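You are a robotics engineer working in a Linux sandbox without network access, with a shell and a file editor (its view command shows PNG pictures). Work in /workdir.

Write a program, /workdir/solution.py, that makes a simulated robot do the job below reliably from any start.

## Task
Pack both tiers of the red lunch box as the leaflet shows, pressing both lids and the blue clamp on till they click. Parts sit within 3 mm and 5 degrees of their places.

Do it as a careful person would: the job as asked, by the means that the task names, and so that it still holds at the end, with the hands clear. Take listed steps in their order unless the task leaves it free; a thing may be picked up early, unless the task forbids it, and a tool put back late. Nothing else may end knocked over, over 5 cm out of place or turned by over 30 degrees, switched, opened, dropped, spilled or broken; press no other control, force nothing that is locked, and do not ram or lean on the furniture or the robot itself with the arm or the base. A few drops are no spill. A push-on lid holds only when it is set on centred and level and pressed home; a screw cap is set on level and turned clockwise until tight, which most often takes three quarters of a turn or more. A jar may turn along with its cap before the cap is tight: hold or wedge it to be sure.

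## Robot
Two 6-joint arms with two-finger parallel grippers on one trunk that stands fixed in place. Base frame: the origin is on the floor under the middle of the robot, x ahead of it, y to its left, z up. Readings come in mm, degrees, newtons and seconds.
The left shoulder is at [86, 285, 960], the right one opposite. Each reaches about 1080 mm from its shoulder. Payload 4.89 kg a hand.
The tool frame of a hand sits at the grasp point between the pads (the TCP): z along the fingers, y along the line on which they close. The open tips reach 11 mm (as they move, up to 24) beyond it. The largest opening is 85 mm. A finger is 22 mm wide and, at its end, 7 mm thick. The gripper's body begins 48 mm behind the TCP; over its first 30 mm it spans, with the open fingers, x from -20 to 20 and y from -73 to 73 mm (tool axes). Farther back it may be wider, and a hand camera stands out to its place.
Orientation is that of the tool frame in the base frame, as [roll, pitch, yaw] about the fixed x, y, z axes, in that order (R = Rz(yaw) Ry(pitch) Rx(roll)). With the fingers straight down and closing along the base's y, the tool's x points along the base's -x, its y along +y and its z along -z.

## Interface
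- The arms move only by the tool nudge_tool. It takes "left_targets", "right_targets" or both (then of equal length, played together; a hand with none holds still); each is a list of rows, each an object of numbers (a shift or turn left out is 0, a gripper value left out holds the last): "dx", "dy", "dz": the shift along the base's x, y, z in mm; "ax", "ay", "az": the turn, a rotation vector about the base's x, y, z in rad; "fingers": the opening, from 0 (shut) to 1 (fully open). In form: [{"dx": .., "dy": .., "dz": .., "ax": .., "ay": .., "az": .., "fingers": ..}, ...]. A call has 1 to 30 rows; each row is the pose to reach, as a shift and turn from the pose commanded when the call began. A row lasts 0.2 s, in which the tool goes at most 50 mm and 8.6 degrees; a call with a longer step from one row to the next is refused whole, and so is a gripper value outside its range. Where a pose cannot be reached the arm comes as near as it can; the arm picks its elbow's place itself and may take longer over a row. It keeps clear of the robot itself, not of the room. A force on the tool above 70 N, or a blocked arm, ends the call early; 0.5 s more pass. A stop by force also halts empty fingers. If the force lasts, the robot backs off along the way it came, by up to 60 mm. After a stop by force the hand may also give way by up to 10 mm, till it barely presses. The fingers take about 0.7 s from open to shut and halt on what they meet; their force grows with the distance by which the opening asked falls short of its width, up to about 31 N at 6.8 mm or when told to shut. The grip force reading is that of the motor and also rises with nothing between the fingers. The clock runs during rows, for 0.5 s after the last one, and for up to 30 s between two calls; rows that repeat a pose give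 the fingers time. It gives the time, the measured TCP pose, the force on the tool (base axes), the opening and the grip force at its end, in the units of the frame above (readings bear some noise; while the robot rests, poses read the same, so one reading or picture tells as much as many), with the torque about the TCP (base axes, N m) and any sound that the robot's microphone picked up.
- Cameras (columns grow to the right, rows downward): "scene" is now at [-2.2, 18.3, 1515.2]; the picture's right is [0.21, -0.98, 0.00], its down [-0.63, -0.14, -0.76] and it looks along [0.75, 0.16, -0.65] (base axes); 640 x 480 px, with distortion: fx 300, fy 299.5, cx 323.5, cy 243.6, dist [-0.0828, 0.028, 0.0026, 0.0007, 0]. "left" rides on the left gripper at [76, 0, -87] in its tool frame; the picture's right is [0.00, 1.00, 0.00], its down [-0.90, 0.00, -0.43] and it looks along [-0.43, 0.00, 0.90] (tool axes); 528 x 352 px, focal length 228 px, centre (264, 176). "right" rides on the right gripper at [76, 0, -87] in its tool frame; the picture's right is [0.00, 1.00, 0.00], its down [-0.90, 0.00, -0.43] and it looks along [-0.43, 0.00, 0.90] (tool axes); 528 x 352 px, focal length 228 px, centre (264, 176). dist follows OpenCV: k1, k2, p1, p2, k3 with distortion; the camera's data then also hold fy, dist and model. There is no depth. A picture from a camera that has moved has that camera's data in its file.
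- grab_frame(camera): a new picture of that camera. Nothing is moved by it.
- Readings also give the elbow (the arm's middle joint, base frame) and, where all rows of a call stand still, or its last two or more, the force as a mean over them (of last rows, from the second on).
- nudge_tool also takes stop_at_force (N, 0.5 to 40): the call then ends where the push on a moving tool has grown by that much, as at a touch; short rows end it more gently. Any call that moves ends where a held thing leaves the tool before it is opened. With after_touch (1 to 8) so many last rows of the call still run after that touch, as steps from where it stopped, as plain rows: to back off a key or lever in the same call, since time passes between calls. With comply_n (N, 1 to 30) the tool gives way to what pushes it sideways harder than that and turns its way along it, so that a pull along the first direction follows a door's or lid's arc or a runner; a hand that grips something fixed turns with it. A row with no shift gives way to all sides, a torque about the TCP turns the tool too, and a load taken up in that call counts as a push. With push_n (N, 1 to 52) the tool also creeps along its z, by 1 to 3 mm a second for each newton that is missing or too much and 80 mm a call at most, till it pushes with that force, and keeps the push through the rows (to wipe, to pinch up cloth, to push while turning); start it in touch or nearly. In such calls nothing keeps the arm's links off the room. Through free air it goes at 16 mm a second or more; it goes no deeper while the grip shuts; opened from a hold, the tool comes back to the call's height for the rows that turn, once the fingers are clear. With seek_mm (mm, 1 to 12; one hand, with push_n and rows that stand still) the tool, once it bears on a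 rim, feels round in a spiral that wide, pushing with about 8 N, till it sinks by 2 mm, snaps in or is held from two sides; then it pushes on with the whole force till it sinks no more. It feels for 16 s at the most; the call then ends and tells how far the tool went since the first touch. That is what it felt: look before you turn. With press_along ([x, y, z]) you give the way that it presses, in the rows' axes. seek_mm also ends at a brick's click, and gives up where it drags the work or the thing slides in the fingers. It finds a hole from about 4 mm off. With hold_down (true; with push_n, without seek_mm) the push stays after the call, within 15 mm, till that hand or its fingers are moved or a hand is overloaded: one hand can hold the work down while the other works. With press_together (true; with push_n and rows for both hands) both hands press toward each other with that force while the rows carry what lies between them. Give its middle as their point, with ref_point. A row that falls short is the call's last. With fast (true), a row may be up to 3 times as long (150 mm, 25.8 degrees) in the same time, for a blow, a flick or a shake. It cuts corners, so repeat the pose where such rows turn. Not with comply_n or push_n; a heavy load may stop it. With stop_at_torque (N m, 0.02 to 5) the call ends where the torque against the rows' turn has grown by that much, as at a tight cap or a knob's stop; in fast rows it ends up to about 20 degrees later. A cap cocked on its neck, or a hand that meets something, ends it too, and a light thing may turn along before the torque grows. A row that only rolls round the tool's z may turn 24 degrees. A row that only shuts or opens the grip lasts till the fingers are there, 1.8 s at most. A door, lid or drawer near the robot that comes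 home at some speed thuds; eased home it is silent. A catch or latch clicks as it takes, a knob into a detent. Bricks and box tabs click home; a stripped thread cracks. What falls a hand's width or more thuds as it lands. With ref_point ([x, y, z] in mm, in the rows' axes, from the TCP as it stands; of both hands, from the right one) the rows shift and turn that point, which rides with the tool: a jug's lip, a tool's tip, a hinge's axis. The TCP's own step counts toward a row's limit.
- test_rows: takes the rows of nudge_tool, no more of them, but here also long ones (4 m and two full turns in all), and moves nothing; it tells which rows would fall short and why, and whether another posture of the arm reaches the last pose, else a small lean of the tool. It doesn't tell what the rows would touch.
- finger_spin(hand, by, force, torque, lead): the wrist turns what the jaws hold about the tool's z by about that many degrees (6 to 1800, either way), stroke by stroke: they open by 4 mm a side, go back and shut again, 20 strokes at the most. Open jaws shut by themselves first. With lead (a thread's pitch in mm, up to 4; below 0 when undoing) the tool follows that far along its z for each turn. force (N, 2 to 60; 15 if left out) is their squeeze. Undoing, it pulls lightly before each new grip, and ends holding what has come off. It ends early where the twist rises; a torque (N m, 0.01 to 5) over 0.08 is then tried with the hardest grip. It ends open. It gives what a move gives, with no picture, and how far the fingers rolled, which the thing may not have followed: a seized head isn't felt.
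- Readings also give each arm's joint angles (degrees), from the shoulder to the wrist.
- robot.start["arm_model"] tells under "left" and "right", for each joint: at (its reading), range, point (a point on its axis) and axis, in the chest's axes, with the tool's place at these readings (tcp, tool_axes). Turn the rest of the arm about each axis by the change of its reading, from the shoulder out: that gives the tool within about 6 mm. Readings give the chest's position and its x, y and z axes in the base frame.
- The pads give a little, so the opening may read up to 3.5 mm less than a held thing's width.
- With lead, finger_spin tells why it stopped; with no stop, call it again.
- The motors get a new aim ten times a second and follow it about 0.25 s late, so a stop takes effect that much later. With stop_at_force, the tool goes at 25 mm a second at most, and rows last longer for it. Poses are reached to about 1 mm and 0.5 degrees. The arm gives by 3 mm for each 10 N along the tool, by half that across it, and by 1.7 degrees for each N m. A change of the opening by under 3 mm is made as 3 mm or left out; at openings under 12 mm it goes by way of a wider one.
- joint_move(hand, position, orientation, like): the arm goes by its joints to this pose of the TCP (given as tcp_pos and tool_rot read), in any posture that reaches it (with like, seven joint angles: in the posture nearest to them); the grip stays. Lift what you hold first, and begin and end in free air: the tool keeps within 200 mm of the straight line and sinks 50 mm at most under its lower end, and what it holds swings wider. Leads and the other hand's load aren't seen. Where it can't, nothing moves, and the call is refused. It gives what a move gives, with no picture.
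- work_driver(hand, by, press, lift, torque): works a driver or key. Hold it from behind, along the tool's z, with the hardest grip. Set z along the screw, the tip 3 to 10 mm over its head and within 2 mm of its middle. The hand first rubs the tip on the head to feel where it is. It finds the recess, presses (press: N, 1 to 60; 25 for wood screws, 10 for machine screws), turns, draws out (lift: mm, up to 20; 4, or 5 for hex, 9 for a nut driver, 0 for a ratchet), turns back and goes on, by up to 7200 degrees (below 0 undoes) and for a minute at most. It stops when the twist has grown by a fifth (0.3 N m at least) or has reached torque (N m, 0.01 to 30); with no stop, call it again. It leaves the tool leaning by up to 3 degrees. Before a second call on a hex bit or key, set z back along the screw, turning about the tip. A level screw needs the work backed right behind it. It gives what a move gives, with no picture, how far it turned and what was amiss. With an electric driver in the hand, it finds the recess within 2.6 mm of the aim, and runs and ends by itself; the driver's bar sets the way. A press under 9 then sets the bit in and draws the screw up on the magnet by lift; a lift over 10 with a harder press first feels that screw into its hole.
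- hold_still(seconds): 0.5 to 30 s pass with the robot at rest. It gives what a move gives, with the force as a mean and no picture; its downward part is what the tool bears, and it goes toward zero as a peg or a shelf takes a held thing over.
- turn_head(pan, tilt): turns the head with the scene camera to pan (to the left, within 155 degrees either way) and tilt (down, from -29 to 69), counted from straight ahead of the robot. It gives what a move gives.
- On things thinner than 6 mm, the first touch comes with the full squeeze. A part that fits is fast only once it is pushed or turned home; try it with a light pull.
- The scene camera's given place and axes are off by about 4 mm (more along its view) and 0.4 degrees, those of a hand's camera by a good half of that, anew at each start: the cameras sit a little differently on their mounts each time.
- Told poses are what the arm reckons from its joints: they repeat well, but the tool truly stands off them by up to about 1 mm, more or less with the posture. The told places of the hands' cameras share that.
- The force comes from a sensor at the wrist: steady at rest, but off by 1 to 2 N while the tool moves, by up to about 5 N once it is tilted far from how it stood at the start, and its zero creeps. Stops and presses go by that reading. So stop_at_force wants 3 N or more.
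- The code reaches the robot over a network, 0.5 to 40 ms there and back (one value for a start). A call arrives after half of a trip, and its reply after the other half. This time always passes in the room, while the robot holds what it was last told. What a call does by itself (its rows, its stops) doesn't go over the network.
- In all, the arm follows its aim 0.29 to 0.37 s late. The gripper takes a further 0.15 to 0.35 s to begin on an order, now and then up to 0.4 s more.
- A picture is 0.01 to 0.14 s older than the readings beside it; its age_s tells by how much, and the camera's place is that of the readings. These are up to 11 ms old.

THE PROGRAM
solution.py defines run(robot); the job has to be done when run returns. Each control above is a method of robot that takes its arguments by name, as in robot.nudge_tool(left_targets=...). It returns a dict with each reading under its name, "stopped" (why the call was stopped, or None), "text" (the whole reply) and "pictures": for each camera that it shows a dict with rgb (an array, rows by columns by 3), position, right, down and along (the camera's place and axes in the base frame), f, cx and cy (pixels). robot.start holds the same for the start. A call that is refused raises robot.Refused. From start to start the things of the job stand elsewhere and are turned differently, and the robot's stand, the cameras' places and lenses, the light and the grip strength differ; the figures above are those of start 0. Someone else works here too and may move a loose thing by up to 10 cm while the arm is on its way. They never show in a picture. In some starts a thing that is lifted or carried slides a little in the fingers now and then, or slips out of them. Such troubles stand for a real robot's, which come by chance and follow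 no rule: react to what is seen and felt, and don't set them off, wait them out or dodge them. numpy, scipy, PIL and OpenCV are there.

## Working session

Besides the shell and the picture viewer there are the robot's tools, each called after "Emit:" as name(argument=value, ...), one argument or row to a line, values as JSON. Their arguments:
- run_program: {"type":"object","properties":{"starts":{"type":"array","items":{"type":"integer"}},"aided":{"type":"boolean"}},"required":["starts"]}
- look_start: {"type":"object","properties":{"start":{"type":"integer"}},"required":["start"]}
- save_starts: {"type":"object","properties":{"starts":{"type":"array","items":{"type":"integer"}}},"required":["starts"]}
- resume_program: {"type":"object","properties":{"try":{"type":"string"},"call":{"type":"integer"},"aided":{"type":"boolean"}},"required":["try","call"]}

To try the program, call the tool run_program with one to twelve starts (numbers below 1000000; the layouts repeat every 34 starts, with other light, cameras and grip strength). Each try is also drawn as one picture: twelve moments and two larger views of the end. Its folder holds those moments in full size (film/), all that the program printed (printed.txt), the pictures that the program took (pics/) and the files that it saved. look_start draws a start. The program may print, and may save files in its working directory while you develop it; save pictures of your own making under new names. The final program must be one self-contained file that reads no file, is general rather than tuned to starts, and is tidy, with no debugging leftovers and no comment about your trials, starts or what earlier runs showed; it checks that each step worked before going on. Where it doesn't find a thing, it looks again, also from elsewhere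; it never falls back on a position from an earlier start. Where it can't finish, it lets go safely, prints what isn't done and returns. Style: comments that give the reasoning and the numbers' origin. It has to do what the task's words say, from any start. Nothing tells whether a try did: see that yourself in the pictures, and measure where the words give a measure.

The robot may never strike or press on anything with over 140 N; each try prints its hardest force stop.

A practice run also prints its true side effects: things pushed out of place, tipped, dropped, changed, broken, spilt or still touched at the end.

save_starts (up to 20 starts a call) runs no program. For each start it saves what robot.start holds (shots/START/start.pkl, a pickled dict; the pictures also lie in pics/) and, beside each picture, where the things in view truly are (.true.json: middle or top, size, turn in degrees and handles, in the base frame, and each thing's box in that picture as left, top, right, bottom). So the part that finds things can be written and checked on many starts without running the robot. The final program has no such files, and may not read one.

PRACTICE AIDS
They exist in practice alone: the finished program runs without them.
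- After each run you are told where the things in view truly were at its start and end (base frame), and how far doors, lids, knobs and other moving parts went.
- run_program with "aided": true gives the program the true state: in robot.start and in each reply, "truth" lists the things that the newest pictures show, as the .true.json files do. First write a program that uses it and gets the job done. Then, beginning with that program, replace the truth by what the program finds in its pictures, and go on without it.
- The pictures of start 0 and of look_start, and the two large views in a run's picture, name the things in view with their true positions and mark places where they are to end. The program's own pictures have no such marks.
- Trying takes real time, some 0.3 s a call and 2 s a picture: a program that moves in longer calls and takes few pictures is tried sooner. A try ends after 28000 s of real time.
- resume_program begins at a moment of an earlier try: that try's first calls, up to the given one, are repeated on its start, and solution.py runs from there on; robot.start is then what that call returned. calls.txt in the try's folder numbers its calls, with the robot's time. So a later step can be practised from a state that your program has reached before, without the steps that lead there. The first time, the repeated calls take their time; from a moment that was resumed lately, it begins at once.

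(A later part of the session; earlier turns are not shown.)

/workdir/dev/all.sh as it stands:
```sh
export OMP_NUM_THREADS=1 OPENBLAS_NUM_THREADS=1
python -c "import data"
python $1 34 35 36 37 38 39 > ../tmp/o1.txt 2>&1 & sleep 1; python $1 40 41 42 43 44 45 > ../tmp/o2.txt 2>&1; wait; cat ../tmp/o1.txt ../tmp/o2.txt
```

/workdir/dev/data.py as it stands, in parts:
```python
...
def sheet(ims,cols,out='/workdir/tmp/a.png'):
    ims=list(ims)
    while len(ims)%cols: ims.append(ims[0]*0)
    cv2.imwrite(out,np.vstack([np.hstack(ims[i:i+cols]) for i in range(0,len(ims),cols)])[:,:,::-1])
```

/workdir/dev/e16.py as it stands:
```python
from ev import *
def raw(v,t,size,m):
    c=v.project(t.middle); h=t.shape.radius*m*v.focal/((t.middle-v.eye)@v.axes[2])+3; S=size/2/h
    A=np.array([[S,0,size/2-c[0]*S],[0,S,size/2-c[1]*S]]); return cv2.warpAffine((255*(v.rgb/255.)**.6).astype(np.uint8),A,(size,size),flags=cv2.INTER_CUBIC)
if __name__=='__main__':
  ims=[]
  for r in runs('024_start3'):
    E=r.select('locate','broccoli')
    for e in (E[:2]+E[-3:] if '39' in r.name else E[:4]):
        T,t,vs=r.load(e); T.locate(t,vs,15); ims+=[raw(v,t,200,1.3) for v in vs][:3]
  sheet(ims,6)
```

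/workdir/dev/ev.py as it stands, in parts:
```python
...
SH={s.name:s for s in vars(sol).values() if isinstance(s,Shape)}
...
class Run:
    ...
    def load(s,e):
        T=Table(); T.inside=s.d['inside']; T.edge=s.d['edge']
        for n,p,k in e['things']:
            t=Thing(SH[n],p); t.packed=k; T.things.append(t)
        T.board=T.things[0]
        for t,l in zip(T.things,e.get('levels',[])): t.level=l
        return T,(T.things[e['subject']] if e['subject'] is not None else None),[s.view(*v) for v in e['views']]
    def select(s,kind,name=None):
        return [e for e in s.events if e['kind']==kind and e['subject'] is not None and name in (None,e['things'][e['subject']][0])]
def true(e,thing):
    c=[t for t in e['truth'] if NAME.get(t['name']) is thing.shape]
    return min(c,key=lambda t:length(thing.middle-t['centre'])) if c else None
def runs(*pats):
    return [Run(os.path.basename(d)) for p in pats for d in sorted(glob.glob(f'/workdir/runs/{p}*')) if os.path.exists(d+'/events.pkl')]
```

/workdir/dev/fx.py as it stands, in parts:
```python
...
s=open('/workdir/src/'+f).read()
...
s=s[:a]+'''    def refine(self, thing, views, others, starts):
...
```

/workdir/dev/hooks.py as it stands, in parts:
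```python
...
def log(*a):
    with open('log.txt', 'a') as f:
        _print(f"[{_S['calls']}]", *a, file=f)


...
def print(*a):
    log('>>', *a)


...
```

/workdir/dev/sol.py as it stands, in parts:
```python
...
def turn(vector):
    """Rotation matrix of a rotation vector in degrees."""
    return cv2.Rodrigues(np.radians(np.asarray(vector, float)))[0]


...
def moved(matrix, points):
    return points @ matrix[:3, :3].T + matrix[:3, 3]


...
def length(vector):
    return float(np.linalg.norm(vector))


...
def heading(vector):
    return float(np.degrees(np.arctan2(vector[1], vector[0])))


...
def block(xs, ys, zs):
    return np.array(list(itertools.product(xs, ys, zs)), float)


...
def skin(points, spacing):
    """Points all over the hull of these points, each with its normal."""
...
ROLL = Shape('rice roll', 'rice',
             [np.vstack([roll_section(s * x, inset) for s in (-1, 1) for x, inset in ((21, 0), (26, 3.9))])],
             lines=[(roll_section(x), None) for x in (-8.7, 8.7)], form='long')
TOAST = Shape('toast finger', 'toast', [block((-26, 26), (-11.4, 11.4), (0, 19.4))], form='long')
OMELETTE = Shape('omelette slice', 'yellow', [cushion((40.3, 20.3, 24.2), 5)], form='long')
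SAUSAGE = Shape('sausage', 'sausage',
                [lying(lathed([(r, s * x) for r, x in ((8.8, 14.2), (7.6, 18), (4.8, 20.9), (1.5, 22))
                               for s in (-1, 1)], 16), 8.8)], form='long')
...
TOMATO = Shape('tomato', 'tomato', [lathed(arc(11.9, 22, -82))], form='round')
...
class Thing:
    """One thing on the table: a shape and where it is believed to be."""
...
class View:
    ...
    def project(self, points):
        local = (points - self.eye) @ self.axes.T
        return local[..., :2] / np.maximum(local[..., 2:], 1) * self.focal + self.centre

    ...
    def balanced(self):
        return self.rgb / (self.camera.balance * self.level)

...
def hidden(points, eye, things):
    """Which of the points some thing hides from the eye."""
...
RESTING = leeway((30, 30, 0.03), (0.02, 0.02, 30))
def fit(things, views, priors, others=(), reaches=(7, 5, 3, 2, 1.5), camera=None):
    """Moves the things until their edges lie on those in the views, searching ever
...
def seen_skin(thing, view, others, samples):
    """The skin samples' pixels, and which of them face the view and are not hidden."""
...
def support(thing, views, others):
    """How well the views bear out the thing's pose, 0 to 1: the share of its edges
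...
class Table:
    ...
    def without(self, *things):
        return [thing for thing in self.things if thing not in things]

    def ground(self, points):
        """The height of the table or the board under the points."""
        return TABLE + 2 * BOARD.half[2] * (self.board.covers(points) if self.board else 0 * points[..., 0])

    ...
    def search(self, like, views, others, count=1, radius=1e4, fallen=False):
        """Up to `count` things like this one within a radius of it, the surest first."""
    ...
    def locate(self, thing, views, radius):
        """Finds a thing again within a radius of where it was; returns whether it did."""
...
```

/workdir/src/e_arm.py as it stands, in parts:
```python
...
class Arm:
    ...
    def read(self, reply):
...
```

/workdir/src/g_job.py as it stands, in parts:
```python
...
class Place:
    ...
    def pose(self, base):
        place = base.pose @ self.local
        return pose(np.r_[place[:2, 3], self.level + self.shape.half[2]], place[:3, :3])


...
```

```bash
cd /workdir/dev; python - <<'E'
import sol, pickle,glob,numpy as np
for d in sorted(glob.glob('/workdir/runs/02[0-6]*/')):
    try: ev=pickle.load(open(d+'events.pkl','rb'))['events']
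    except Exception as e: continue
    for name in ('lunch box','side dish tier','salad cup','stew cup','box divider'):
        tr=[(e['call'],t['centre'],t['yaw']) for e in ev for t in e['truth'] if t['name']==name]
        for a,b in zip(tr,tr[1:]):
            if 15<np.linalg.norm(np.subtract(a[1],b[1])) <110: print(d[14:25],name,a,b)
E
grep -h "not where" ../runs/02*/log.txt | sort | awk '{$1="";print}' | sort | uniq -c; grep -l "not where" ../runs/02*/log.txt
```

```text
021_start39 side dish tier (209, [839.0, 144.0, 834.0], 180.0) (226, [841.0, 144.0, 808.0], 179.0)
021_start39 box divider (72, [812.0, 142.0, 805.0], -1.0) (149, [814.0, 143.0, 751.0], 0.0)
021_start40 side dish tier (160, [758.0, 35.0, 835.0], -96.0) (178, [759.0, 34.0, 808.0], -96.0)
021_start40 box divider (70, [755.0, 9.0, 805.0], 85.0) (101, [755.0, 8.0, 751.0], 84.0)
022_start36 side dish tier (472, [774.0, 193.0, 833.0], -95.0) (489, [775.0, 193.0, 808.0], -95.0)
022_start36 salad cup (506, [780.0, 252.0, 856.0], 160.0) (515, [780.0, 250.0, 807.0], 160.0)
022_start36 stew cup (535, [769.0, 135.0, 856.0], -157.0) (545, [769.0, 135.0, 807.0], -156.0)
022_start36 box divider (70, [772.0, 167.0, 805.0], -95.0) (88, [772.0, 167.0, 751.0], -95.0)
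022_start39 side dish tier (460, [839.0, 144.0, 835.0], 179.0) (478, [840.0, 142.0, 808.0], 179.0)
022_start39 salad cup (496, [898.0, 141.0, 855.0], 81.0) (505, [900.0, 141.0, 807.0], 80.0)
022_start39 stew cup (524, [781.0, 144.0, 857.0], -93.0) (536, [783.0, 144.0, 807.0], -94.0)
022_start39 box divider (72, [813.0, 143.0, 805.0], -1.0) (126, [813.0, 144.0, 751.0], -1.0)
022_start41 box divider (70, [751.0, 132.0, 806.0], 105.0) (101, [751.0, 131.0, 751.0], 105.0)
024_start36 side dish tier (361, [773.0, 193.0, 833.0], -95.0) (379, [774.0, 193.0, 808.0], -95.0)
024_start36 salad cup (396, [779.0, 252.0, 857.0], 160.0) (405, [779.0, 251.0, 807.0], 161.0)
024_start36 stew cup (425, [769.0, 134.0, 857.0], -156.0) (435, [769.0, 134.0, 807.0], -156.0)
024_start36 box divider (69, [771.0, 168.0, 806.0], -95.0) (86, [772.0, 167.0, 751.0], -95.0)
024_start39 side dish tier (421, [840.0, 144.0, 834.0], 179.0) (439, [840.0, 143.0, 808.0], 179.0)
024_start39 salad cup (457, [898.0, 142.0, 855.0], 81.0) (466, [900.0, 142.0, 807.0], 81.0)
024_start39 stew cup (484, [780.0, 145.0, 856.0], 75.0) (496, [781.0, 143.0, 807.0], 76.0)
024_start39 box divider (72, [812.0, 142.0, 805.0], -1.0) (102, [813.0, 143.0, 751.0], -1.0)
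024_start41 box divider (61, [943.0, 169.0, 747.0], 153.0) (77, [846.0, 167.0, 737.0], -80.0)
024_start43 side dish tier (418, [788.0, 87.0, 833.0], 29.0) (436, [789.0, 87.0, 808.0], 29.0)
024_start43 salad cup (455, [737.0, 59.0, 855.0], 131.0) (465, [738.0, 59.0, 807.0], 130.0)
024_start43 stew cup (486, [838.0, 114.0, 857.0], -1.0) (495, [839.0, 114.0, 807.0], -1.0)
024_start43 stew cup (495, [839.0, 114.0, 807.0], -1.0) (508, [840.0, 115.0, 855.0], 1.0)
024_start43 stew cup (508, [840.0, 115.0, 855.0], 1.0) (517, [839.0, 115.0, 807.0], 2.0)
024_start43 stew cup (517, [839.0, 115.0, 807.0], 2.0) (530, [838.0, 114.0, 855.0], -4.0)
024_start43 stew cup (530, [838.0, 114.0, 855.0], -4.0) (539, [839.0, 114.0, 807.0], -4.0)
024_start43 box divider (70, [763.0, 74.0, 806.0], 29.0) (137, [763.0, 73.0, 751.0], 29.0)
026_start68 side dish tier (491, [755.0, 227.0, 832.0], 5.0) (508, [756.0, 227.0, 808.0], 4.0)
026_start68 salad cup (138, [916.0, 242.0, 743.0], -135.0) (145, [959.0, 171.0, 743.0], -137.0)
026_start68 salad cup (167, [816.0, -16.0, 780.0], -167.0) (179, [816.0, -17.0, 755.0], -167.0)
026_start68 salad cup (530, [697.0, 223.0, 857.0], -164.0) (540, [697.0, 222.0, 807.0], -163.0)
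026_start68 stew cup (561, [814.0, 231.0, 856.0], -76.0) (570, [813.0, 232.0, 807.0], -75.0)
026_start68 box divider (73, [729.0, 227.0, 805.0], 5.0) (91, [729.0, 226.0, 751.0], 5.0)
026_start69 side dish tier (681, [776.0, 143.0, 833.0], 87.0) (698, [776.0, 144.0, 808.0], 87.0)
026_start69 salad cup (719, [780.0, 202.0, 856.0], -94.0) (728, [780.0, 202.0, 807.0], -95.0)
026_start69 stew cup (752, [773.0, 86.0, 856.0], 177.0) (761, [774.0, 87.0, 807.0], 177.0)
026_start69 stew cup (761, [774.0, 87.0, 807.0], 177.0) (778, [774.0, 86.0, 856.0], 177.0)
026_start69 stew cup (778, [774.0, 86.0, 856.0], 177.0) (787, [773.0, 86.0, 807.0], 177.0)
026_start69 box divider (70, [773.0, 119.0, 805.0], -94.0) (100, [774.0, 118.0, 751.0], -94.0)
026_start72 side dish tier (783, [755.0, 76.0, 832.0], -89.0) (799, [756.0, 76.0, 808.0], -88.0)
026_start72 salad cup (824, [752.0, 134.0, 857.0], -118.0) (833, [754.0, 134.0, 807.0], -118.0)
026_start72 stew cup (855, [757.0, 19.0, 855.0], -179.0) (865, [758.0, 18.0, 807.0], -179.0)
026_start72 box divider (69, [756.0, 49.0, 805.0], -89.0) (87, [756.0, 50.0, 751.0], -90.0)
026_start73 side dish tier (491, [838.0, 144.0, 833.0], 179.0) (509, [839.0, 143.0, 808.0], 179.0)
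026_start73 salad cup (531, [898.0, 143.0, 856.0], 80.0) (540, [898.0, 143.0, 807.0], 80.0)
026_start73 stew cup (562, [781.0, 144.0, 857.0], 78.0) (574, [782.0, 144.0, 807.0], 77.0)
026_start73 box divider (72, [813.0, 145.0, 805.0], -1.0) (89, [813.0, 143.0, 751.0], 0.0)
026_start74 side dish tier (628, [757.0, 35.0, 834.0], 84.0) (645, [758.0, 34.0, 808.0], 84.0)
026_start74 salad cup (667, [763.0, 93.0, 856.0], -81.0) (677, [765.0, 93.0, 807.0], -81.0)
026_start74 stew cup (700, [752.0, -22.0, 857.0], -128.0) (710, [753.0, -22.0, 807.0], -129.0)
026_start74 box divider (70, [755.0, 8.0, 805.0], 84.0) (111, [756.0, 9.0, 751.0], 85.0)
026_start76 side dish tier (360, [776.0, 194.0, 833.0], 111.0) (378, [776.0, 193.0, 808.0], 111.0)
026_start76 salad cup (404, [756.0, 245.0, 856.0], -99.0) (414, [755.0, 248.0, 807.0], -100.0)
026_start76 stew cup (438, [797.0, 139.0, 857.0], 35.0) (447, [797.0, 139.0, 807.0], 34.0)
026_start76 box divider (69, [785.0, 170.0, 805.0], -69.0) (86, [785.0, 169.0, 751.0], -69.0)
026_start84 side dish tier (362, [730.0, 122.0, 833.0], 0.0) (379, [730.0, 122.0, 808.0], 0.0)
026_start84 salad cup (403, [772.0, -89.0, 780.0], -45.0) (412, [773.0, -88.0, 755.0], -45.0)
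026_start84 salad cup (431, [672.0, 121.0, 857.0], -75.0) (441, [673.0, 122.0, 807.0], -75.0)
026_start84 stew cup (462, [788.0, 122.0, 857.0], -96.0) (471, [788.0, 121.0, 807.0], -97.0)
026_start84 box divider (70, [756.0, 123.0, 805.0], -180.0) (87, [756.0, 122.0, 751.0], -180.0)
      1  >> The omelette slice is not where it was; looking for it.
      1  >> The sausage is not where it was; looking for it.
      3  >> The stew cup is not where it was; looking for it.
      2  >> The toast finger is not where it was; looking for it.
../runs/022_start36/log.txt
../runs/022_start41/log.txt
../runs/024_start36/log.txt
../runs/026_start74/log.txt
```

```bash
cd /workdir/dev; python lg.py 026_start76 | tail -22; python lg.py 026_start72 570 800 | cut -c1-150 | head -50; python lg.py 026_start84 590 660 | cut -c1-170
```

```text
516 sausa r> c7 w44 L10>10 ok (-0.2,0.1,t0)
553 sausa r~ c9 w18 L9>20 T29>0
581 sausa l> c3 w44 ok (0.7,0.7,t0)
616 brocc l> c7 w24 ok
655 brocc r~ c36 w24 T180>180
684 brocc l~ c36 w24 T180>180
716 brocc l~ c36 w24 T180>180
746 brocc l~ c36 w24 T180>180
776 brocc l~ c36 w24 T180>180
806 brocc l~ c36 w24 T180>180
836 brocc l~ c36 w24 T180>180
866 brocc l~ c36 w24 T180>180
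896 brocc l~ c36 w24 T180>180
926 brocc l~ c36 w24 T180>180
956 brocc l~ c36 w24 T180>180
986 brocc l~ c36 w24 T180>180
1016 brocc l~ c36 w24 T180>180
1046 brocc l~ c36 w24 T180>180
1076 brocc l~ c36 w24 T180>180
1106 brocc l~ c36 w24 T180>180
1136 brocc l~ c36 w24 T180>180 >>Stopping: the broccoli does not get into its place. Not done: broccoli, tom
END 2155.5 pics 218 real 837 cpu 82
== 026_start72
[570] ! None stopped in row 3 (left hand): the held thing left the tool; the commanded pose is now the measured one
[570] >> Trying again: the left arm was stopped in row 3 (left hand): the held thing left the tool; the commanded pose is now the measured one.
[570] let go at bottom 24.8 F [ 0.4 -0.1 0.3] opening 0.0>0.0
[577] locate upper tier r15 True at [825.7 295.1 753. ] s0.71 moved 1.7 err [-0.3 0.1 -0. ] yaw 0.4 tilt 0/0 
[577] MOVE upper tier left -> place c0.0 g0.0 w3 lean 0>0 tilt 0>0
[583] close w3.0 True 2.9/38.8 
[590] in hand s0.67 shift [0.3 0.2 9.1] turn [-0. 0.2 -0.1] opening 2.9 err [ 0.3 0.7 -0.3] yaw -0.4 tilt 0/1
[590] follow white lid s0.64 moved [-0.5 0. -0. ] 0.14 (no truth)
[602] feel at [-0.6 0.3 0.2] above 4.1 lever [ -7. -56.1] F 5.3 -> [ 0.6 0. -0.4]
[614] feel at [ 0.8 0.3 -0.6] above 4.1 lever [ 8.2 -43.5] F 5.1 -> [0.5 0.4 0.8]
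[626] feel at [0. 0.6 1. ] above 3.9 lever [-28.9 -49.2] F 4.9 -> [-0.2 2.1 -0.1]
[638] feel at [ 0.1 2. -0.4] above 3.9 lever [ -7.5 -46.3] F 5.0 -> [ 0.1 0.1 -2.1]
[650] feel at [ 0.3 -0.5 -2.1] above 4.4 lever [62.4 -7.2] F 3.2 -> [-1.8 -1.5 0.2]
[662] feel at [-1.6 -0.4 0.1] above 3.8 lever [-21.6 -81. ] F 4.2 -> [-0.2 4. -0.1]
[674] feel at [-0.7 3.9 -0.2] above 3.9 lever [ 24.5 -30.4] F 4.9 -> [-0. 0.4 2.3]
[686] feel at [-0.1 0. 2.4] above 8.7 lever [135.6 41.3] F -2.9 -> [-0.1 -0.1 -3.4]
[698] feel at [-0.4 0.2 -3.5] above 10.0 lever [ -7.4 -50.6] F 3.9 -> [ 2.1 -1.3 -0.1]
[710] feel at [ 2.3 -1.3 -0. ] above 9.2 lever [ 64.7 -43.6] F 4.3 -> [-0.3 6.1 0.1]
[722] feel at [-0.3 6.3 -0. ] above 6.1 lever [-25.3 -23. ] F 1.9 -> [1.2 0.1 0.5]
[734] feel at [ 0.9 -0. 0.6] above 3.7 lever [-21.4 -13.2] F 4.2 -> [-1.8 0.4 -0.6]
[746] feel at [-2.1 0.7 -0.4] above 3.9 lever [ 22.1 -31.2] F 4.2 -> [ 0.2 -0. 2. ]
[758] feel at [-0.1 0.1 2.2] above 4.0 lever [-34.5 -44. ] F 3.8 -> [-0.6 0.2 -5. ]
[760] >> Trying again: the upper tier does not go in.
[762] let go at bottom 3.6 F [0.6 0.1 0.8] opening 2.9>19.0
[770] locate upper tier r15 True at [755.9 307.4 753. ] s0.75 moved 3.8 err [-1.1 0.4 -0. ] yaw -0.1 tilt 0/0 
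[770] MOVE upper tier left -> place c1.5 g0.0 w3 lean 0>0 tilt 0>0
[776] close w3.0 True 2.9/39.6 
[783] in hand s0.82 shift [ 0.1 -0. 0.2] turn [ 0. 0.3 -0.1] opening 2.9 err [-0.1 0.7 0.3] yaw -0.3 tilt 1/1
[783] follow white lid s0.66 moved [-0.1 -0. -0. ] 1.83 (no truth)
[792] press from 0.2: True 0.2/8N/0.3 0.2/4N/0.1
[792] let go at bottom 55.1 F [ 0.4 -0.6 3.7] opening 2.9>19.0
[799] follow white lid s0.47 moved [-0.1 0.1 0. ] -0.09 (no truth)
[799] locate upper tier r15 True at [754.9 76.5 808. ] s0.73 moved 0.8 err [-1.1 0.5 0. ] yaw 0.2 tilt 0/0 
[799] check upper tier ok [-0.3 0.4 0. ] turn 0.4 
== 026_start84
[590] in hand s0.85 shift [-0.1 0. -0.5] turn [-0.1 -0.3 0.4] opening 42.4 err [-0.3 1.3 0.4] yaw -0.9 tilt 1/1
[590] follow upper tier s0.71 moved [-1. 1.2 0. ] 0.08 err [-0.2 0.3 0.2] yaw 0.5 tilt 0/0
[592] let go at bottom 63.8 F [ 1.3 -1. 1.5] opening 42.4>47.0
[599] follow upper tier s0.74 moved [-0.2 -0. 0. ] -0.11 err [-0.5 0.3 0.2] yaw 0.4 tilt 0/0
[599] locate sausage r15 True at [730.1 110.3 802.5] s0.78 moved 0.2 err [-0.9 0.3 0.5] yaw 0.6 tilt 0/0 
[599] check sausage ok [ 0.5 -0.1 0. ] turn 1.2 TRUE [ 1. -0.2 -0. ] tilt 0
[604] locate sausage r15 True at [ 629.8 -373.1 738.8] s0.80 moved 0.6 err [-0.2 0.9 -0.2] yaw 0.5 tilt 0/0 
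[604] MOVE sausage right -> place c2.9 g0.0 w44 lean 0>0 tilt 0>0
[614] close w44.0 True 42.4/8.6 42.4/8.3
[622] in hand s0.81 shift [ 0. -0. 0.4] turn [ 0.1 -0.4 -0.3] opening 42.4 err [-0.7 0.1 0.2] yaw -0.2 tilt 1/1
[622] follow upper tier s0.60 moved [0.1 0.1 0. ] 0.09 err [-0.3 0.4 0.2] yaw 0.5 tilt 0/0
[624] let go at bottom 62.6 F [1.4 0.1 0.2] opening 42.4>60.0
[632] follow upper tier s0.67 moved [ 0.3 -0.1 0. ] -0.07 err [-0. 0.2 0.2] yaw 0.4 tilt 0/0
[632] locate sausage r15 True at [727.3 82.4 796.7] s0.72 moved 7.2 err [-3.7 -4.6 -5.3] yaw -24.6 tilt 27/0 
[632] check sausage OFF [-3. -4.6 -5.8] turn 36.1 TRUE [ 1. 0.2 -0. ] tilt 0
[632] >> Trying again: the sausage cannot be gripped.
[638] follow upper tier s0.79 moved [-0.2 -0.1 0. ] 0.13 err [-0.2 0.1 0.2] yaw 0.5 tilt 0/0
[638] locate sausage r15 True at [725.1 81.5 794.8] s0.77 moved 2.9 err [-5.9 -5.5 -7.2] yaw -34.5 tilt 37/0 
[638] check sausage OFF [-5.1 -5.4 -7.7] turn 49.4 TRUE [ 1. 0.2 -0. ] tilt 0
[638] >> Trying again: the sausage cannot be gripped.
[642] follow upper tier s0.67 moved [-0.5 0.1 0. ] -0.09 err [-0.7 0.2 0.2] yaw 0.5 tilt 0/0
[642] locate sausage r15 True at [729.8 87.5 802.5] s0.76 moved 11.0 err [-1.2 0.5 0.5] yaw 0.5 tilt 0/0 
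[642] check sausage ok [0.3 0.5 0. ] turn 0.1 TRUE [ 1. 0.2 -0. ] tilt 0
[648] locate broccoli r15 True at [ 996.7 -140.9 741.3] s0.69 moved 1.5 (no truth) 
[648] MOVE broccoli right -> [780. -76. 754.1] c5.6 g0.8 w24 lean 32>30 tilt 62>0
[658] close w23.8 True 21.6/9.0 21.6/8.9
```

```bash
cd /workdir/dev; cat sol.py data.py e16.py all.sh | head -90; cat > e25.py <<'E'
from ev import *
import re
for r in runs('024','025','026'):
    L={int(l[1:l.index(']')]):l for l in open(r.dir+'/log.txt') if 'in hand' in l}
    for e in r.select('load'):
        n,p,_=e['things'][e['subject']]; t=Thing(SH[n],p)
        if t.shape.form=='flat' or e['call'] not in L: continue
        tr=true(e,t)
        if not tr: continue
        l=L[e['call']]; m=re.search(r'in hand s(\S+) shift \[(.*?)\] turn \[(.*?)\].*err \[(.*?)\] yaw (\S+) tilt (\d+)/(\d+)',l)
        sh,tu,er=[np.array(m[k].split(),float) for k in (2,3,4)]
        y=tr['yaw']+(90 if t.shape in (ROLL,TOAST) else 0); dy=(heading(p[:3,0])-y+90)%180-90 if t.shape.form!='round' else 0
        e0=t.middle-tr['centre']
        if length(sh)>2.5 or length(tu)>3.5 or length(e0)>2.5 or abs(dy)>3 or (abs(t.tilt-tr['tilt'])>3 and t.shape not in (TOMATO,SAUSAGE)):
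            print(r.name[4:],e['call'],n[:5],'s',m[1],'| nominal',e0.round(1),f'y{dy:.0f} t{t.tilt:.0f}/{tr["tilt"]}','| fit',er,'y',m[5],'t',m[6],'| turn',tu.round())
E
python e25.py
```

```text
"""Pack the two-tier lunch box as its leaflet shows.

The hand cameras survey the table and a 3-D model of every part is fitted to the
edges in their pictures.  Each part is then looked at closely, gripped, measured
again in the hand, set into its place and measured there.  A part that lies on its
side, or that no single arm can take to its place, is first set down upright on a
free spot.  Lengths are in mm, angles in degrees, forces in N; a pose is a 4 x 4
matrix in the base frame.
"""
import collections
import copy
import functools
import itertools

import cv2
import numpy as np
from numpy.linalg import inv as inverse
from scipy import ndimage
from scipy.spatial import ConvexHull, cKDTree
from scipy.spatial.transform import Rotation

X, Y, Z = np.eye(3)
TABLE = 730.0       # the table's height; each arm's readings are tied to it by a touch


class Trouble(Exception):
    """Something that keeps the job from being finished."""


class Mishap(Exception):
    """Something that spoils one move; a fresh look and another try may mend it."""


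# ------------------------------------------------------------------ geometry

def pose(place=(0, 0, 0), axes=np.eye(3)):
    matrix = np.eye(4)
    matrix[:3, :3], matrix[:3, 3] = axes, place
    return matrix


def turn(vector):
    """Rotation matrix of a rotation vector in degrees."""
    return cv2.Rodrigues(np.radians(np.asarray(vector, float)))[0]


def turn_vector(axes):
    return Rotation.from_matrix(axes).as_rotvec(degrees=True)


def moved(matrix, points):
    return points @ matrix[:3, :3].T + matrix[:3, 3]


def shifted(matrix, shift):
    return pose(matrix[:3, 3] + shift, matrix[:3, :3])


def unit(vector):
    return vector / np.maximum(np.linalg.norm(vector, axis=-1, keepdims=True), 1e-9)


def length(vector):
    return float(np.linalg.norm(vector))


def angle(a, b):
    return float(np.degrees(np.arccos(np.clip(a @ b, -1, 1))))


def heading(vector):
    return float(np.degrees(np.arctan2(vector[1], vector[0])))


def turn_onto(a, b):
    """The shortest rotation that takes direction a to direction b."""
    axis = np.cross(a, b)
    if length(axis) < 1e-6:
        axis = np.cross(a, X if abs(a[0]) < 0.9 else Y)
    return turn(unit(axis) * angle(a, b))


def block(xs, ys, zs):
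    return np.array(list(itertools.product(xs, ys, zs)), float)


def rounded(long, wide, radius, z, steps=4, x=0):
    """The corners of a level rectangle with rounded corners, anticlockwise."""
    points = []
    for k, (sx, sy) in enumerate(((1, 1), (-1, 1), (-1, -1), (1, -1))):
start36 479 omele s 0.85 | nominal [-0.4 -0.1  0.4] y0 t0/0 | fit [-0.4 -0.1  1. ] y 0.2 t 4 | turn [ 0. -4. -0.]
start36 510 omele s 0.83 | nominal [0.2 0.4 0.1] y-0 t0/0 | fit [0.2 0.4 0.8] y 0.0 t 5 | turn [ 0. -5. -0.]
start36 543 omele s 0.85 | nominal [ 0.8  0.4 -0.2] y0 t0/0 | fit [ 0.8  0.4 -0.3] y -0.1 t 4 | turn [ 0. -4.  0.]
start36 776 omele s 0.54 | nominal [-22.9   2.9  50.2] y0 t0/0 | fit [-22.9   2.9  50. ] y -0.0 t 1 | turn [0. 1. 0.]
start36 845 omele s 0.93 | nominal [ 1.6 -0.7  1.2] y0 t0/0 | fit [ 1.6 -0.7 -2.9] y 0.2 t 2 | turn [ 0.  2. -0.]
start39 200 rice  s 0.31 | nominal [-0.8  0.1  1.1] y-21 t90/91 | fit [-0.8  0.1  0.2] y -22.1 t 90 | turn [1. 0. 1.]
start39 253 rice  s 0.63 | nominal [-0.6  1.3  2.3] y0 t0/0 | fit [-0.6  1.3  1.5] y -0.2 t 0 | turn [-0. -0.  0.]
start39 355 toast s 0.86 | nominal [ 2.4  0.6 -1.1] y0 t0/0 | fit [ 2.4  0.6 -2. ] y 0.1 t 0 | turn [ 0. -0.  0.]
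start39 1069 tomat s 0.70 | nominal [ 0.   2.3 -1.3] y0 t0/2 | fit [ 0.   2.3 -1.8] y 0.0 t 0 | turn [-0. -0.  0.]
start43 192 rice  s 0.70 | nominal [0.9 0.2 3.9] y0 t0/10 | fit [ 0.9  0.2 -0.1] y 0.1 t 10 | turn [  0. -10.   0.]
start43 244 rice  s 0.53 | nominal [ 0.7 -0.1  1.2] y-0 t0/10 | fit [ 0.7 -0.1  0.7] y -1.2 t 1 | turn [1. 0. 1.]
start43 508 stew  s 0.77 | nominal [-0.5 -0.8  1.7] y0 t0/0 | fit [-0.5 -0.8  0.5] y 0.0 t 4 | turn [ 0.  4. -1.]
start68 216 rice  s 0.32 | nominal [3.8 0.1 3. ] y9 t90/31 | fit [ 3.8  0.1 -9.8] y 7.9 t 91 | turn [-14.  -1.  -4.]
start68 249 rice  s 0.74 | nominal [ 0.6 -0.5 -0.3] y-0 t0/22 | fit [ 0.6 -0.5 -0.9] y -0.8 t 1 | turn [ 1. -0.  0.]
start68 290 rice  s 0.43 | nominal [-0.   0.1  0.8] y-56 t90/90 | fit [-0.   0.1  0.3] y -56.1 t 90 | turn [ 1. -0. -0.]
start68 426 toast s 0.88 | nominal [ 0.9 -0.6 -0.9] y-0 t0/4 | fit [ 0.9 -0.6 -1.6] y -0.4 t 3 | turn [-0.  2.  0.]
start69 423 toast s 0.69 | nominal [-0.8  2.7 -0.8] y-1 t0/1 | fit [-0.8  2.7 -0.8] y -0.3 t 1 | turn [-0.  1. -0.]
start69 455 toast s 0.61 | nominal [ 0.2  0.7 -0.4] y0 t0/0 | fit [ 0.2  0.7 -2.7] y 0.3 t 7 | turn [0. 7. 0.]
start69 488 toast s 0.71 | nominal [ 0.3 -2.  -1.1] y-0 t0/1 | fit [ 0.3 -2.  -4.3] y -0.0 t 7 | turn [-0.  7. -0.]
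start69 517 toast s 0.63 | nominal [ 0.1  1.1 -0.1] y0 t0/1 | fit [ 0.1  1.1 -0.4] y 0.4 t 9 | turn [-1.  8. -0.]
start69 546 toast s 0.67 | nominal [ 0.3  5.3 -0.3] y0 t0/0 | fit [ 0.3  5.3 -5.1] y 0.3 t 8 | turn [ 0. -8.  0.]
start69 584 toast s 0.71 | nominal [-0.2 -1.6 -0.8] y0 t0/1 | fit [-0.2 -1.6 -4.3] y 0.6 t 9 | turn [-0.  9. -0.]
start69 808 omele s 0.75 | nominal [ 0.1 -0.9 -0.1] y-0 t0/0 | fit [ 0.1 -0.9  2.4] y -0.6 t 4 | turn [-0. -4.  0.]
start72 176 rice  s 0.57 | nominal [-0.9 -1.  -0. ] y0 t0/0 | fit [-0.9 -1.  -3.6] y -0.1 t 0 | turn [-0. -0.  0.]
start72 328 rice  s 0.30 | nominal [ 1.8 -3.9  2.8] y-5 t90/91 | fit [ 1.8 -3.9 -3.5] y -4.8 t 90 | turn [1. 0. 0.]
start72 372 rice  s 0.43 | nominal [0.3 2.  2.8] y-0 t0/1 | fit [0.3 2.  4.3] y 0.4 t 3 | turn [2. 0. 2.]
start72 481 toast s 0.89 | nominal [-0.4  0.1 -2.7] y1 t0/0 | fit [-0.4  0.1 -2.1] y -0.0 t 0 | turn [-1.  0.  1.]
start72 919 omele s 0.81 | nominal [-0.2 -0.4  0. ] y0 t1/1 | fit [-0.2 -0.4  0.5] y 0.4 t 4 | turn [ 0. -4. -0.]
start73 154 rice  s 0.30 | nominal [0.1 0.7 0.6] y-0 t90/180 | fit [0.1 0.7 1.1] y 0.5 t 91 | turn [-1.  1. -0.]
start73 186 rice  s 0.36 | nominal [-0.3 -0.7  1.6] y-33 t90/90 | fit [-0.3 -0.7  0.8] y -33.2 t 92 | turn [0. 1. 0.]
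start74 354 toast s 0.60 | nominal [ 0.3  5.4 -0.5] y-0 t0/0 | fit [ 0.3  5.4 -9.7] y 0.2 t 2 | turn [ 0.  1. -1.]
start74 383 toast s 0.52 | nominal [-0.3  0.2 -1. ] y-82 t0/90 | fit [-0.3  0.2  1.7] y -81.8 t 7 | turn [-0.  6. -0.]
start74 411 toast s 0.51 | nominal [-0.   3.1 -0.9] y23 t0/90 | fit [-0.   3.1  1.9] y 23.0 t 5 | turn [-0. -5. -0.]
start74 535 toast s 0.65 | nominal [0.1 4.4 0.1] y0 t0/1 | fit [0.1 4.4 4. ] y 0.3 t 5 | turn [-1.  5. -0.]
start76 502 omele s 0.85 | nominal [-0.4  0.6  0.4] y0 t0/0 | fit [-0.4  0.6  0.5] y -0.1 t 4 | turn [ 0. -4.  0.]
start76 1154 brocc s 0.62 | nominal [ 0.7  0.  -0.3] y0 t180/175 | fit [0.7 0.  0.1] y 0.0 t 179 | turn [-1. -1. -0.]
start84 154 rice  s 0.63 | nominal [-0.4  1.1  2.3] y-1 t0/2 | fit [-0.4  1.1  1.2] y -0.9 t 2 | turn [ 2. -0.  0.]
start84 555 omele s 0.82 | nominal [ 0.4 -0.1  0.3] y0 t0/2 | fit [ 0.4 -0.2 -0.5] y 0.7 t 5 | turn [ 0.  4. -0.]
```

```bash
cd /workdir/dev; tail -n 45 data.py; cat e16.py | head -20; cat all.sh; python - <<'E'
from ev import *
import collections
C=collections.Counter(); W={}
for r in runs('02'):
    seen=set()
    for e in r.select('locate'):
        for t in e['truth']:
            if t['name'] in('rice roll',) and t['centre'][2]<765:
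                k=(tuple(np.round(np.array(t['centre'])/4)),t['tilt'])
                if k not in seen:
                    seen.add(k); C[t['tilt']]+=1
                    if t['tilt'] not in (0,1,89,90,91,179,180): W.setdefault(t['tilt'],[]).append((r.name,e['call'],t['centre']))
print(sorted(C.items()))
for k in sorted(W): print(k,W[k][:3])
print(t)
E
```

```text
import sys,pickle,glob,time,cv2,numpy as np
import os
src=''.join(open(f).read() for f in sorted(glob.glob('/workdir/src/*.py')))
if not os.path.exists("/workdir/dev/sol.py") or open("/workdir/dev/sol.py").read()!=src: open("/workdir/dev/sol.py","w").write(src)
from sol import *
import sol
def mkview(f,cam):
    p=pickle.load(open(f,'rb')); v=View(p['rgb'],cam,pose(p['tcp'],p['R']),p['w']); v.picture=p; v.name=os.path.basename(f)[:-4]; return v
def mkcam(f):
    p=pickle.load(open(f,'rb')); return Camera(p,pose(p['tcp'],p['R']))
def survey(s):
    cams={k:mkcam(f'/workdir/runs/008_start{s}/sv_{k}_0.pkl') for k in ('left','right')}; vs=[]
    for k in cams:
        l=[mkview(f'/workdir/runs/008_start{s}/sv_{k}_{i}.pkl',cams[k]) for i in range(10)]
        g=np.vstack([v.greys()[1] for v in l]); cams[k].balance=np.median(g/g.mean(1,keepdims=True),0).astype(np.float32); vs+=l
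    return cams,vs,pickle.load(open(f'/workdir/runs/008_start{s}/scene.pkl','rb'))['truth']
def draw(v,things,S=2,others=None):
    im=cv2.resize((255*(v.rgb/255.)**.75).astype(np.uint8),None,fx=S,fy=S,interpolation=cv2.INTER_CUBIC)
    for t in things:
        for u in seen_edges(t,v,[o for o in (things if others is None else others) if o is not t])[1]:
            cv2.circle(im,tuple((((u+.5)*S-.5)*16).astype(int)),10,(0,255,255),-1,cv2.LINE_AA,4)
    return im
def crop(v,t,things,size=200,margin=1.25):
    c=v.project(t.middle); h=t.shape.radius*margin*v.focal/((t.middle-v.eye)@v.axes[2])+3; S=size/2/h
    A=np.array([[S,0,size/2-c[0]*S],[0,S,size/2-c[1]*S]]); im=cv2.warpAffine((255*(v.rgb/255.)**.75).astype(np.uint8),A,(size,size),flags=cv2.INTER_CUBIC)
    for u in seen_edges(t,v,[o for o in things if o is not t])[1]: cv2.circle(im,tuple(((u*S+A[:,2])*16).astype(int)),10,(0,255,255),-1,cv2.LINE_AA,4)
    return im
def sheet(ims,cols,out='/workdir/tmp/a.png'):
    ims=list(ims)
    while len(ims)%cols: ims.append(ims[0]*0)
    cv2.imwrite(out,np.vstack([np.hstack(ims[i:i+cols]) for i in range(0,len(ims),cols)])[:,:,::-1])
from ev import *
def raw(v,t,size,m):
    c=v.project(t.middle); h=t.shape.radius*m*v.focal/((t.middle-v.eye)@v.axes[2])+3; S=size/2/h
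    A=np.array([[S,0,size/2-c[0]*S],[0,S,size/2-c[1]*S]]); return cv2.warpAffine((255*(v.rgb/255.)**.6).astype(np.uint8),A,(size,size),flags=cv2.INTER_CUBIC)
if __name__=='__main__':
  ims=[]
  for r in runs('024_start3'):
    E=r.select('locate','broccoli')
    for e in (E[:2]+E[-3:] if '39' in r.name else E[:4]):
        T,t,vs=r.load(e); T.locate(t,vs,15); ims+=[raw(v,t,200,1.3) for v in vs][:3]
  sheet(ims,6)
export OMP_NUM_THREADS=1 OPENBLAS_NUM_THREADS=1
python -c "import data"
python $1 34 35 36 37 38 39 > ../tmp/o1.txt 2>&1 & sleep 1; python $1 40 41 42 43 44 45 > ../tmp/o2.txt 2>&1; wait; cat ../tmp/o1.txt ../tmp/o2.txt
[(0, 123), (2, 1), (3, 1), (7, 1), (8, 1), (9, 1), (15, 1), (21, 2), (22, 2), (25, 1), (30, 3), (90, 12), (180, 6)]
2 [('026_start68', 194, [951.0, 105.0, 745.0])]
3 [('022_start41', 189, [768.0, 72.0, 749.0])]
7 [('022_start41', 351, [768.0, 72.0, 749.0])]
8 [('022_start41', 267, [768.0, 72.0, 749.0])]
9 [('024_start43', 230, [818.0, 103.0, 750.0])]
15 [('025_start45', 62, [620.0, 41.0, 750.0])]
21 [('025_start38', 63, [955.0, -256.0, 752.0]), ('026_start72', 60, [955.0, -256.0, 752.0])]
22 [('026_start68', 229, [617.0, 158.0, 746.0]), ('026_start68', 261, [784.0, 230.0, 750.0])]
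25 [('026_start84', 61, [707.0, -357.0, 749.0])]
30 [('020_start40', 61, [868.0, -66.0, 752.0]), ('021_start40', 61, [868.0, -66.0, 752.0]), ('026_start74', 61, [868.0, -66.0, 752.0])]
{'name': 'cherry tomato', 'centre': [787.0, 88.0, 804.0], 'size': [24.0, 24.0, 22.0], 'yaw': -2.0, 'tilt': 0, 'foot_top_z': [793.0, 815.0]}
```

```bash
cd /workdir/dev; cat > e26.py <<'E'
from e16 import *
ims=[]
def show(run,name,call,m=1.2,S=260):
    r=Run(run); e=[e for e in r.select('locate',name) if e['call']==call][0]
    T,t,vs=r.load(e); T.locate(t,vs,15); tr=true(e,t); print(run,call,t.middle,tr['centre'],tr['tilt'],round(t.score,2))
    for v in vs[:3]: ims.append(raw(v,t,S,m))
if __name__=='__main__':
    for a in (('026_start68',179),('026_start72',196),('026_start68',229),('026_start68',261)): show(a[0],'rice roll',a[1])
    r=Run('026_start73'); E=r.select('locate','rice roll'); show(r.name,'rice roll',E[0]['call']); show(r.name,'rice roll',E[-1]['call'])
    sheet(ims,6)
E
python e26.py
```

```text
026_start68 179 [946.42 110.14 751.13] [951.0, 115.0, 745.0] 0 0.41
026_start72 196 [591.59 -27.19 746.2 ] [590.0, -34.0, 745.0] 0 0.34
026_start68 229 [617.76 158.4  745.41] [617.0, 158.0, 746.0] 22 0.58
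026_start68 261 [784.55 230.11 749.41] [784.0, 230.0, 750.0] 22 0.68
026_start73 96 [682.43 196.85 745.41] [683.0, 197.0, 745.0] 0 0.8
026_start73 302 [833.02 143.33 749.41] [833.0, 144.0, 749.0] 0 0.69
```

View /workdir/tmp/a.png

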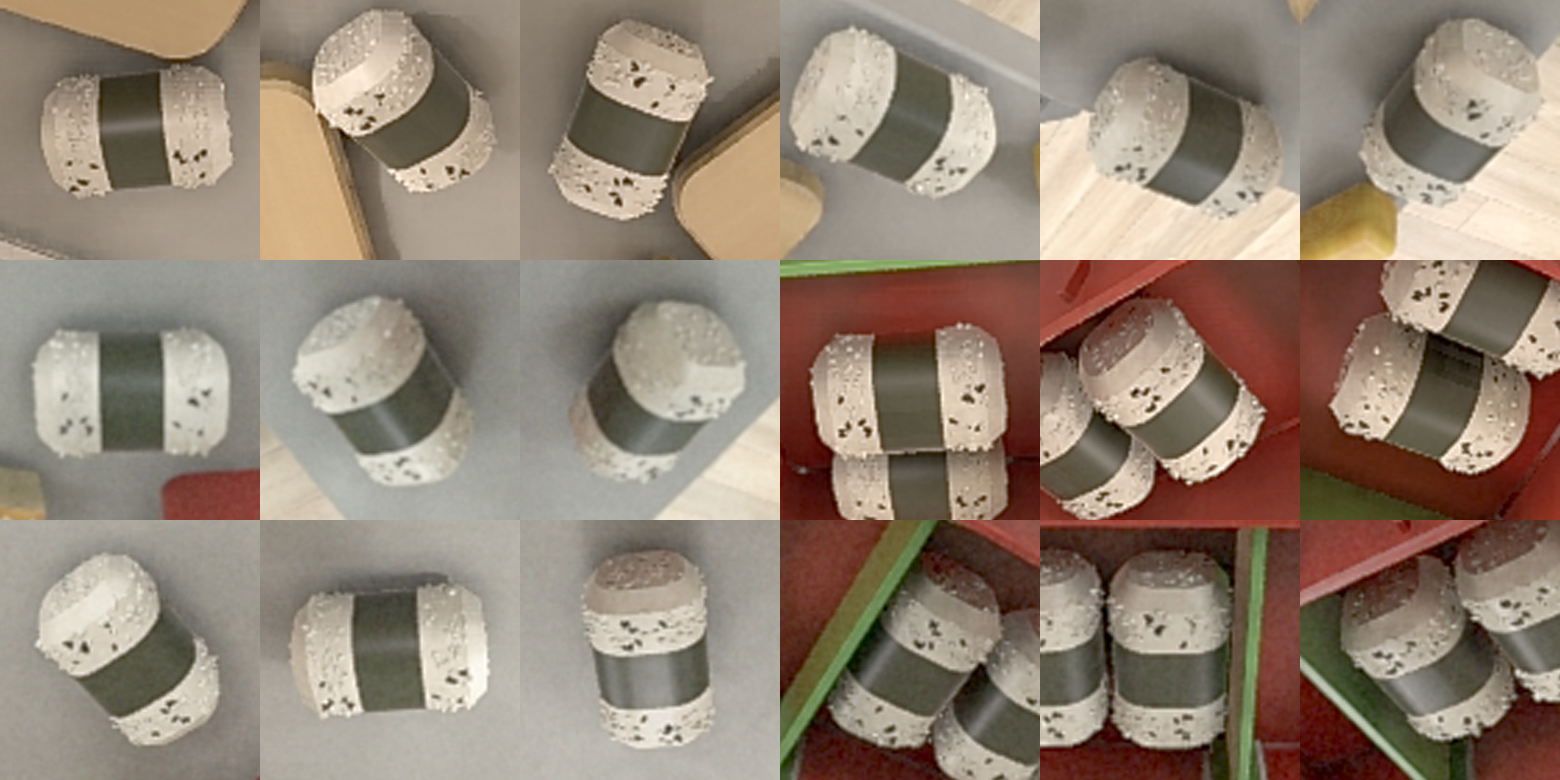

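```bash
cd /workdir/dev; cat > e27.py <<'E'
from ev import *
import collections
D=collections.defaultdict(list); U=[]
def section(x,th):
    y,z=(np.sign(v)*np.abs(v)**.76 for v in (np.sin(th),np.cos(th)))
    return np.stack([x+0*y,15.7*y,15*z],-1)
for r in runs('022','024','025','026'):
    for e in r.select('locate','rice roll'):
        if len(e['views'])>3: continue
        T,t,vs=r.load(e); tr=true(e,t)
        if not tr: continue
        t.pose=pose(tr['centre'],turn(Z*(tr['yaw']+90)))
        if tr['tilt'] not in (0,22,7,8,9,3): continue
        o=T.without(t); fit([t],vs,[RESTING],o,(4,3,2,1.5)); s=support(t,vs,o)
        if s<0.5: print('low',r.name,e['call'],s); continue
        U.append((r.name,e['call'],t.pose,tr['tilt'],t.packed,s))
        for v in vs:
            hsv=cv2.cvtColor(cv2.GaussianBlur(v.balanced(),(0,0),.7),cv2.COLOR_RGB2HSV)
            px,seen=seen_skin(t,v,o,ROLL.skin); x=np.abs(ROLL.skin[:,0])
            ip=px.round().astype(int)
            g=lambda m:hsv[ip[m,1],ip[m,0]]
            if not t.packed:
                D['band',r.name].append(g(seen&(x<7))); D['rice',r.name].append(g(seen&(x>11)&(x<24)))
                pts=moved(t.pose,block(np.arange(-50,50,2.),np.arange(-40,40,2.),[-15.4])); p=v.project(pts); k=(v.read(v.free,p)>0)&~hidden(pts,v.eye,T.things[2:])&(np.abs(T.ground(pts)-730)<1)
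                q=p[k].round().astype(int); 
                if tr['centre'][2]<750: D['table',r.name].append(hsv[q[:,1],q[:,0]])
pickle.dump(U,open('../tmp/rolls.pkl','wb'))
for kind in ('band','rice','table'):
    for (k,n),v in D.items():
        if k==kind:
            a=np.vstack(v); print(k,n[4:],'h',np.percentile(a[:,0],(10,50,90)).round(),'s',np.percentile(a[:,1],(10,50,90)),'v',np.percentile(a[:,2],(3,10,50,90)))
E
python e27.py
```

```text
low 022_start36 121 0.49933110594064406
low 022_start39 311 0.4900829228500229
low 022_start41 351 0.49660304722318077
low 022_start41 377 0.49648339816027126
low 024_start43 170 0.4776492441668688
low 024_start43 230 0.40370679066537657
low 024_start43 261 0.37195099233480033
low 026_start69 139 0.4944129616485282
low 026_start76 122 0.43879838816998273
low 026_start84 129 0.4672084000038732
band start36 h [41. 62. 98.] s [0.05 0.19 0.45] v [0.22 0.28 0.38 0.56]
band start39 h [ 41.  65. 155.] s [0.05 0.21 0.43] v [0.24 0.26 0.36 0.6 ]
band start41 h [ 38.  61. 124.] s [0.05 0.2  0.49] v [0.23 0.26 0.35 0.52]
band start36 h [43. 64. 95.] s [0.05 0.18 0.31] v [0.2  0.27 0.38 0.59]
band start39 h [ 41.  66. 150.] s [0.05 0.21 0.44] v [0.23 0.27 0.36 0.6 ]
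band start43 h [ 45.  66. 128.] s [0.05 0.19 0.38] v [0.23 0.27 0.37 0.57]
band start68 h [46. 57. 96.] s [0.07 0.23 0.31] v [0.18 0.23 0.32 0.47]
band start69 h [ 41.  66. 150.] s [0.04 0.19 0.43] v [0.21 0.26 0.35 0.55]
band start72 h [ 46.  70. 176.] s [0.04 0.18 0.26] v [0.22 0.27 0.38 0.63]
band start73 h [ 43.  67. 145.] s [0.04 0.2  0.38] v [0.26 0.3  0.37 0.59]
band start74 h [ 44.  69. 174.] s [0.04 0.18 0.45] v [0.22 0.28 0.38 0.61]
band start76 h [ 43.  67. 160.] s [0.04 0.17 0.45] v [0.21 0.25 0.36 0.54]
band start84 h [ 50.  69. 207.] s [0.04 0.19 0.3 ] v [0.21 0.24 0.35 0.74]
rice start36 h [29. 34. 38.] s [0.05 0.09 0.19] v [0.71 0.92 1.29 1.53]
rice start39 h [28. 34. 41.] s [0.03 0.09 0.2 ] v [0.74 0.91 1.24 1.55]
rice start41 h [27. 34. 40.] s [0.04 0.11 0.22] v [0.67 0.85 1.23 1.47]
rice start36 h [29. 34. 37.] s [0.04 0.09 0.17] v [0.69 0.9  1.33 1.55]
rice start39 h [29. 34. 42.] s [0.03 0.1  0.21] v [0.74 0.91 1.23 1.55]
rice start43 h [27. 34. 41.] s [0.03 0.08 0.18] v [0.73 0.91 1.34 1.63]
rice start68 h [25. 34. 38.] s [0.03 0.11 0.17] v [0.66 0.81 1.21 1.51]
rice start69 h [28. 34. 39.] s [0.04 0.09 0.19] v [0.72 0.88 1.19 1.49]
rice start72 h [28. 34. 45.] s [0.02 0.07 0.18] v [0.73 0.9  1.33 1.59]
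rice start73 h [28. 35. 43.] s [0.03 0.08 0.18] v [0.8  0.98 1.26 1.54]
rice start74 h [26. 33. 37.] s [0.04 0.08 0.18] v [0.76 0.94 1.4  1.79]
rice start76 h [27. 34. 41.] s [0.03 0.09 0.2 ] v [0.71 0.87 1.22 1.49]
rice start84 h [31. 36. 47.] s [0.02 0.07 0.14] v [0.66 0.84 1.19 1.56]
table start36 h [ 22.  40. 230.] s [0.01 0.03 0.06] v [0.49 0.68 0.91 1.02]
table start39 h [ 19. 103. 256.] s [0.01 0.02 0.07] v [0.51 0.68 0.91 1.05]
table start41 h [ 19.  51. 311.] s [0.01 0.03 0.14] v [0.42 0.59 0.86 1.06]
table start36 h [ 22.  40. 229.] s [0.01 0.03 0.06] v [0.5  0.68 0.91 1.02]
table start39 h [ 19.  97. 246.] s [0.01 0.02 0.07] v [0.52 0.69 0.91 1.05]
table start43 h [ 25. 190. 260.] s [0.01 0.02 0.05] v [0.47 0.66 0.91 1.05]
table start68 h [ 31.  38. 237.] s [0.01 0.07 0.15] v [0.34 0.49 0.76 0.99]
table start69 h [ 17.  46. 311.] s [0.01 0.03 0.1 ] v [0.39 0.52 0.76 0.96]
table start72 h [ 27. 134. 232.] s [0.01 0.02 0.1 ] v [0.47 0.66 0.94 1.11]
table start73 h [ 20. 189. 251.] s [0.01 0.02 0.07] v [0.56 0.71 0.96 1.05]
table start74 h [ 18.  38. 310.] s [0.01 0.04 0.12] v [0.55 0.62 0.89 1.04]
table start76 h [ 23. 208. 260.] s [0.01 0.03 0.07] v [0.5  0.67 0.99 1.13]
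table start84 h [ 34. 149. 226.] s [0.01 0.03 0.08] v [0.37 0.57 0.9  1.05]
```

```bash
cd /workdir/dev; cat > e28.py <<'E'
"""benchmark: locate with a perturbed belief"""
from ev import *
name=sys.argv[1]; packed=int(sys.argv[2]); D=float(sys.argv[3]); A=float(sys.argv[4]); part=int(sys.argv[5])
rng=np.random.default_rng(1); n=bad=0; t0=time.time(); errs=[]
E=[(r,e) for r in runs('022','024','025','026') for e in r.select('locate',name) if len(e['views'])<=3 and e['things'][e['subject']][2]==bool(packed)]
for r,e in E[part::2]:
    T,t,vs=r.load(e); tr=true(e,t)
    if not tr or length(t.middle-tr['centre'])>15: continue
    a=rng.uniform(0,6.3); t.pose=pose(t.middle+D*rng.uniform()*np.array([np.cos(a),np.sin(a),0]),turn(Z*rng.uniform(-A,A))@t.pose[:3,:3])
    ok=T.locate(t,vs,15); sh=t.shape
    y=tr['yaw']+(90 if sh in (ROLL,TOAST) else 0); dy=(heading(t.pose[:3,0])-y+90)%180-90 if sh.form!='round' and tr['tilt'] not in range(45,135) else 0
    err=t.middle-tr['centre']; n+=1; dt=abs(t.tilt-tr['tilt']) if sh is not TOMATO else 0
    if sh in (OMELETTE,SAUSAGE): dt=min(dt,abs(180-t.tilt-tr['tilt'])) if sh is OMELETTE else 0
    if length(err)>2.6 or abs(dy)>4 or dt>6 or not ok:
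        bad+=1; print(r.name[:3],r.name[9:],e['call'],f's{t.score:.2f}',err.round(1),f'y{dy:.0f} t{t.tilt:.0f}/{tr["tilt"]}')
    else: errs.append(t.score)
print(name,bad,'of',n,f'{(time.time()-t0)/n:.1f}s','scores',np.percentile(errs,(0,10,50)).round(2))
E
cat > two.sh <<'E'
export OMP_NUM_THREADS=1 OPENBLAS_NUM_THREADS=1
python -c "import data"
python "$@" 0 > ../tmp/o1.txt 2>&1 & python "$@" 1 > ../tmp/o2.txt 2>&1; wait; cat ../tmp/o1.txt ../tmp/o2.txt
E
bash two.sh e28.py "rice roll" 0 10 40
```

```text
022 41 388 s0.38 [-7.5  0.1  1.2] y1 t90/0
026 68 145 s0.43 [-8.7 -5.3  9.9] y47 t44/0
026 68 194 s0.37 [-0.6 -1.3  1.2] y-37 t90/2
026 69 146 s0.32 [-0.7  0.6  0.4] y24 t180/0
026 74 200 s0.76 [0.7 0.1 0.1] y-8 t29/30
rice roll 5 of 31 0.7s scores [0.61 0.68 0.77]
026 68 179 s0.38 [-8.4 -5.5  7.4] y51 t55/0
026 68 229 s0.56 [ 0.8  0.4 -0.6] y-1 t180/22
026 69 109 s0.70 [-0.4  0.1  0.4] y0 t180/0
026 72 196 s0.32 [1.  4.6 0.4] y-88 t180/0
026 73 135 s0.58 [-0.5  0.1 -0.6] y0 t180/90
026 73 269 s0.66 [-0.3  0.   0.4] y1 t180/0
rice roll 6 of 31 0.7s scores [0.55 0.65 0.77]
```

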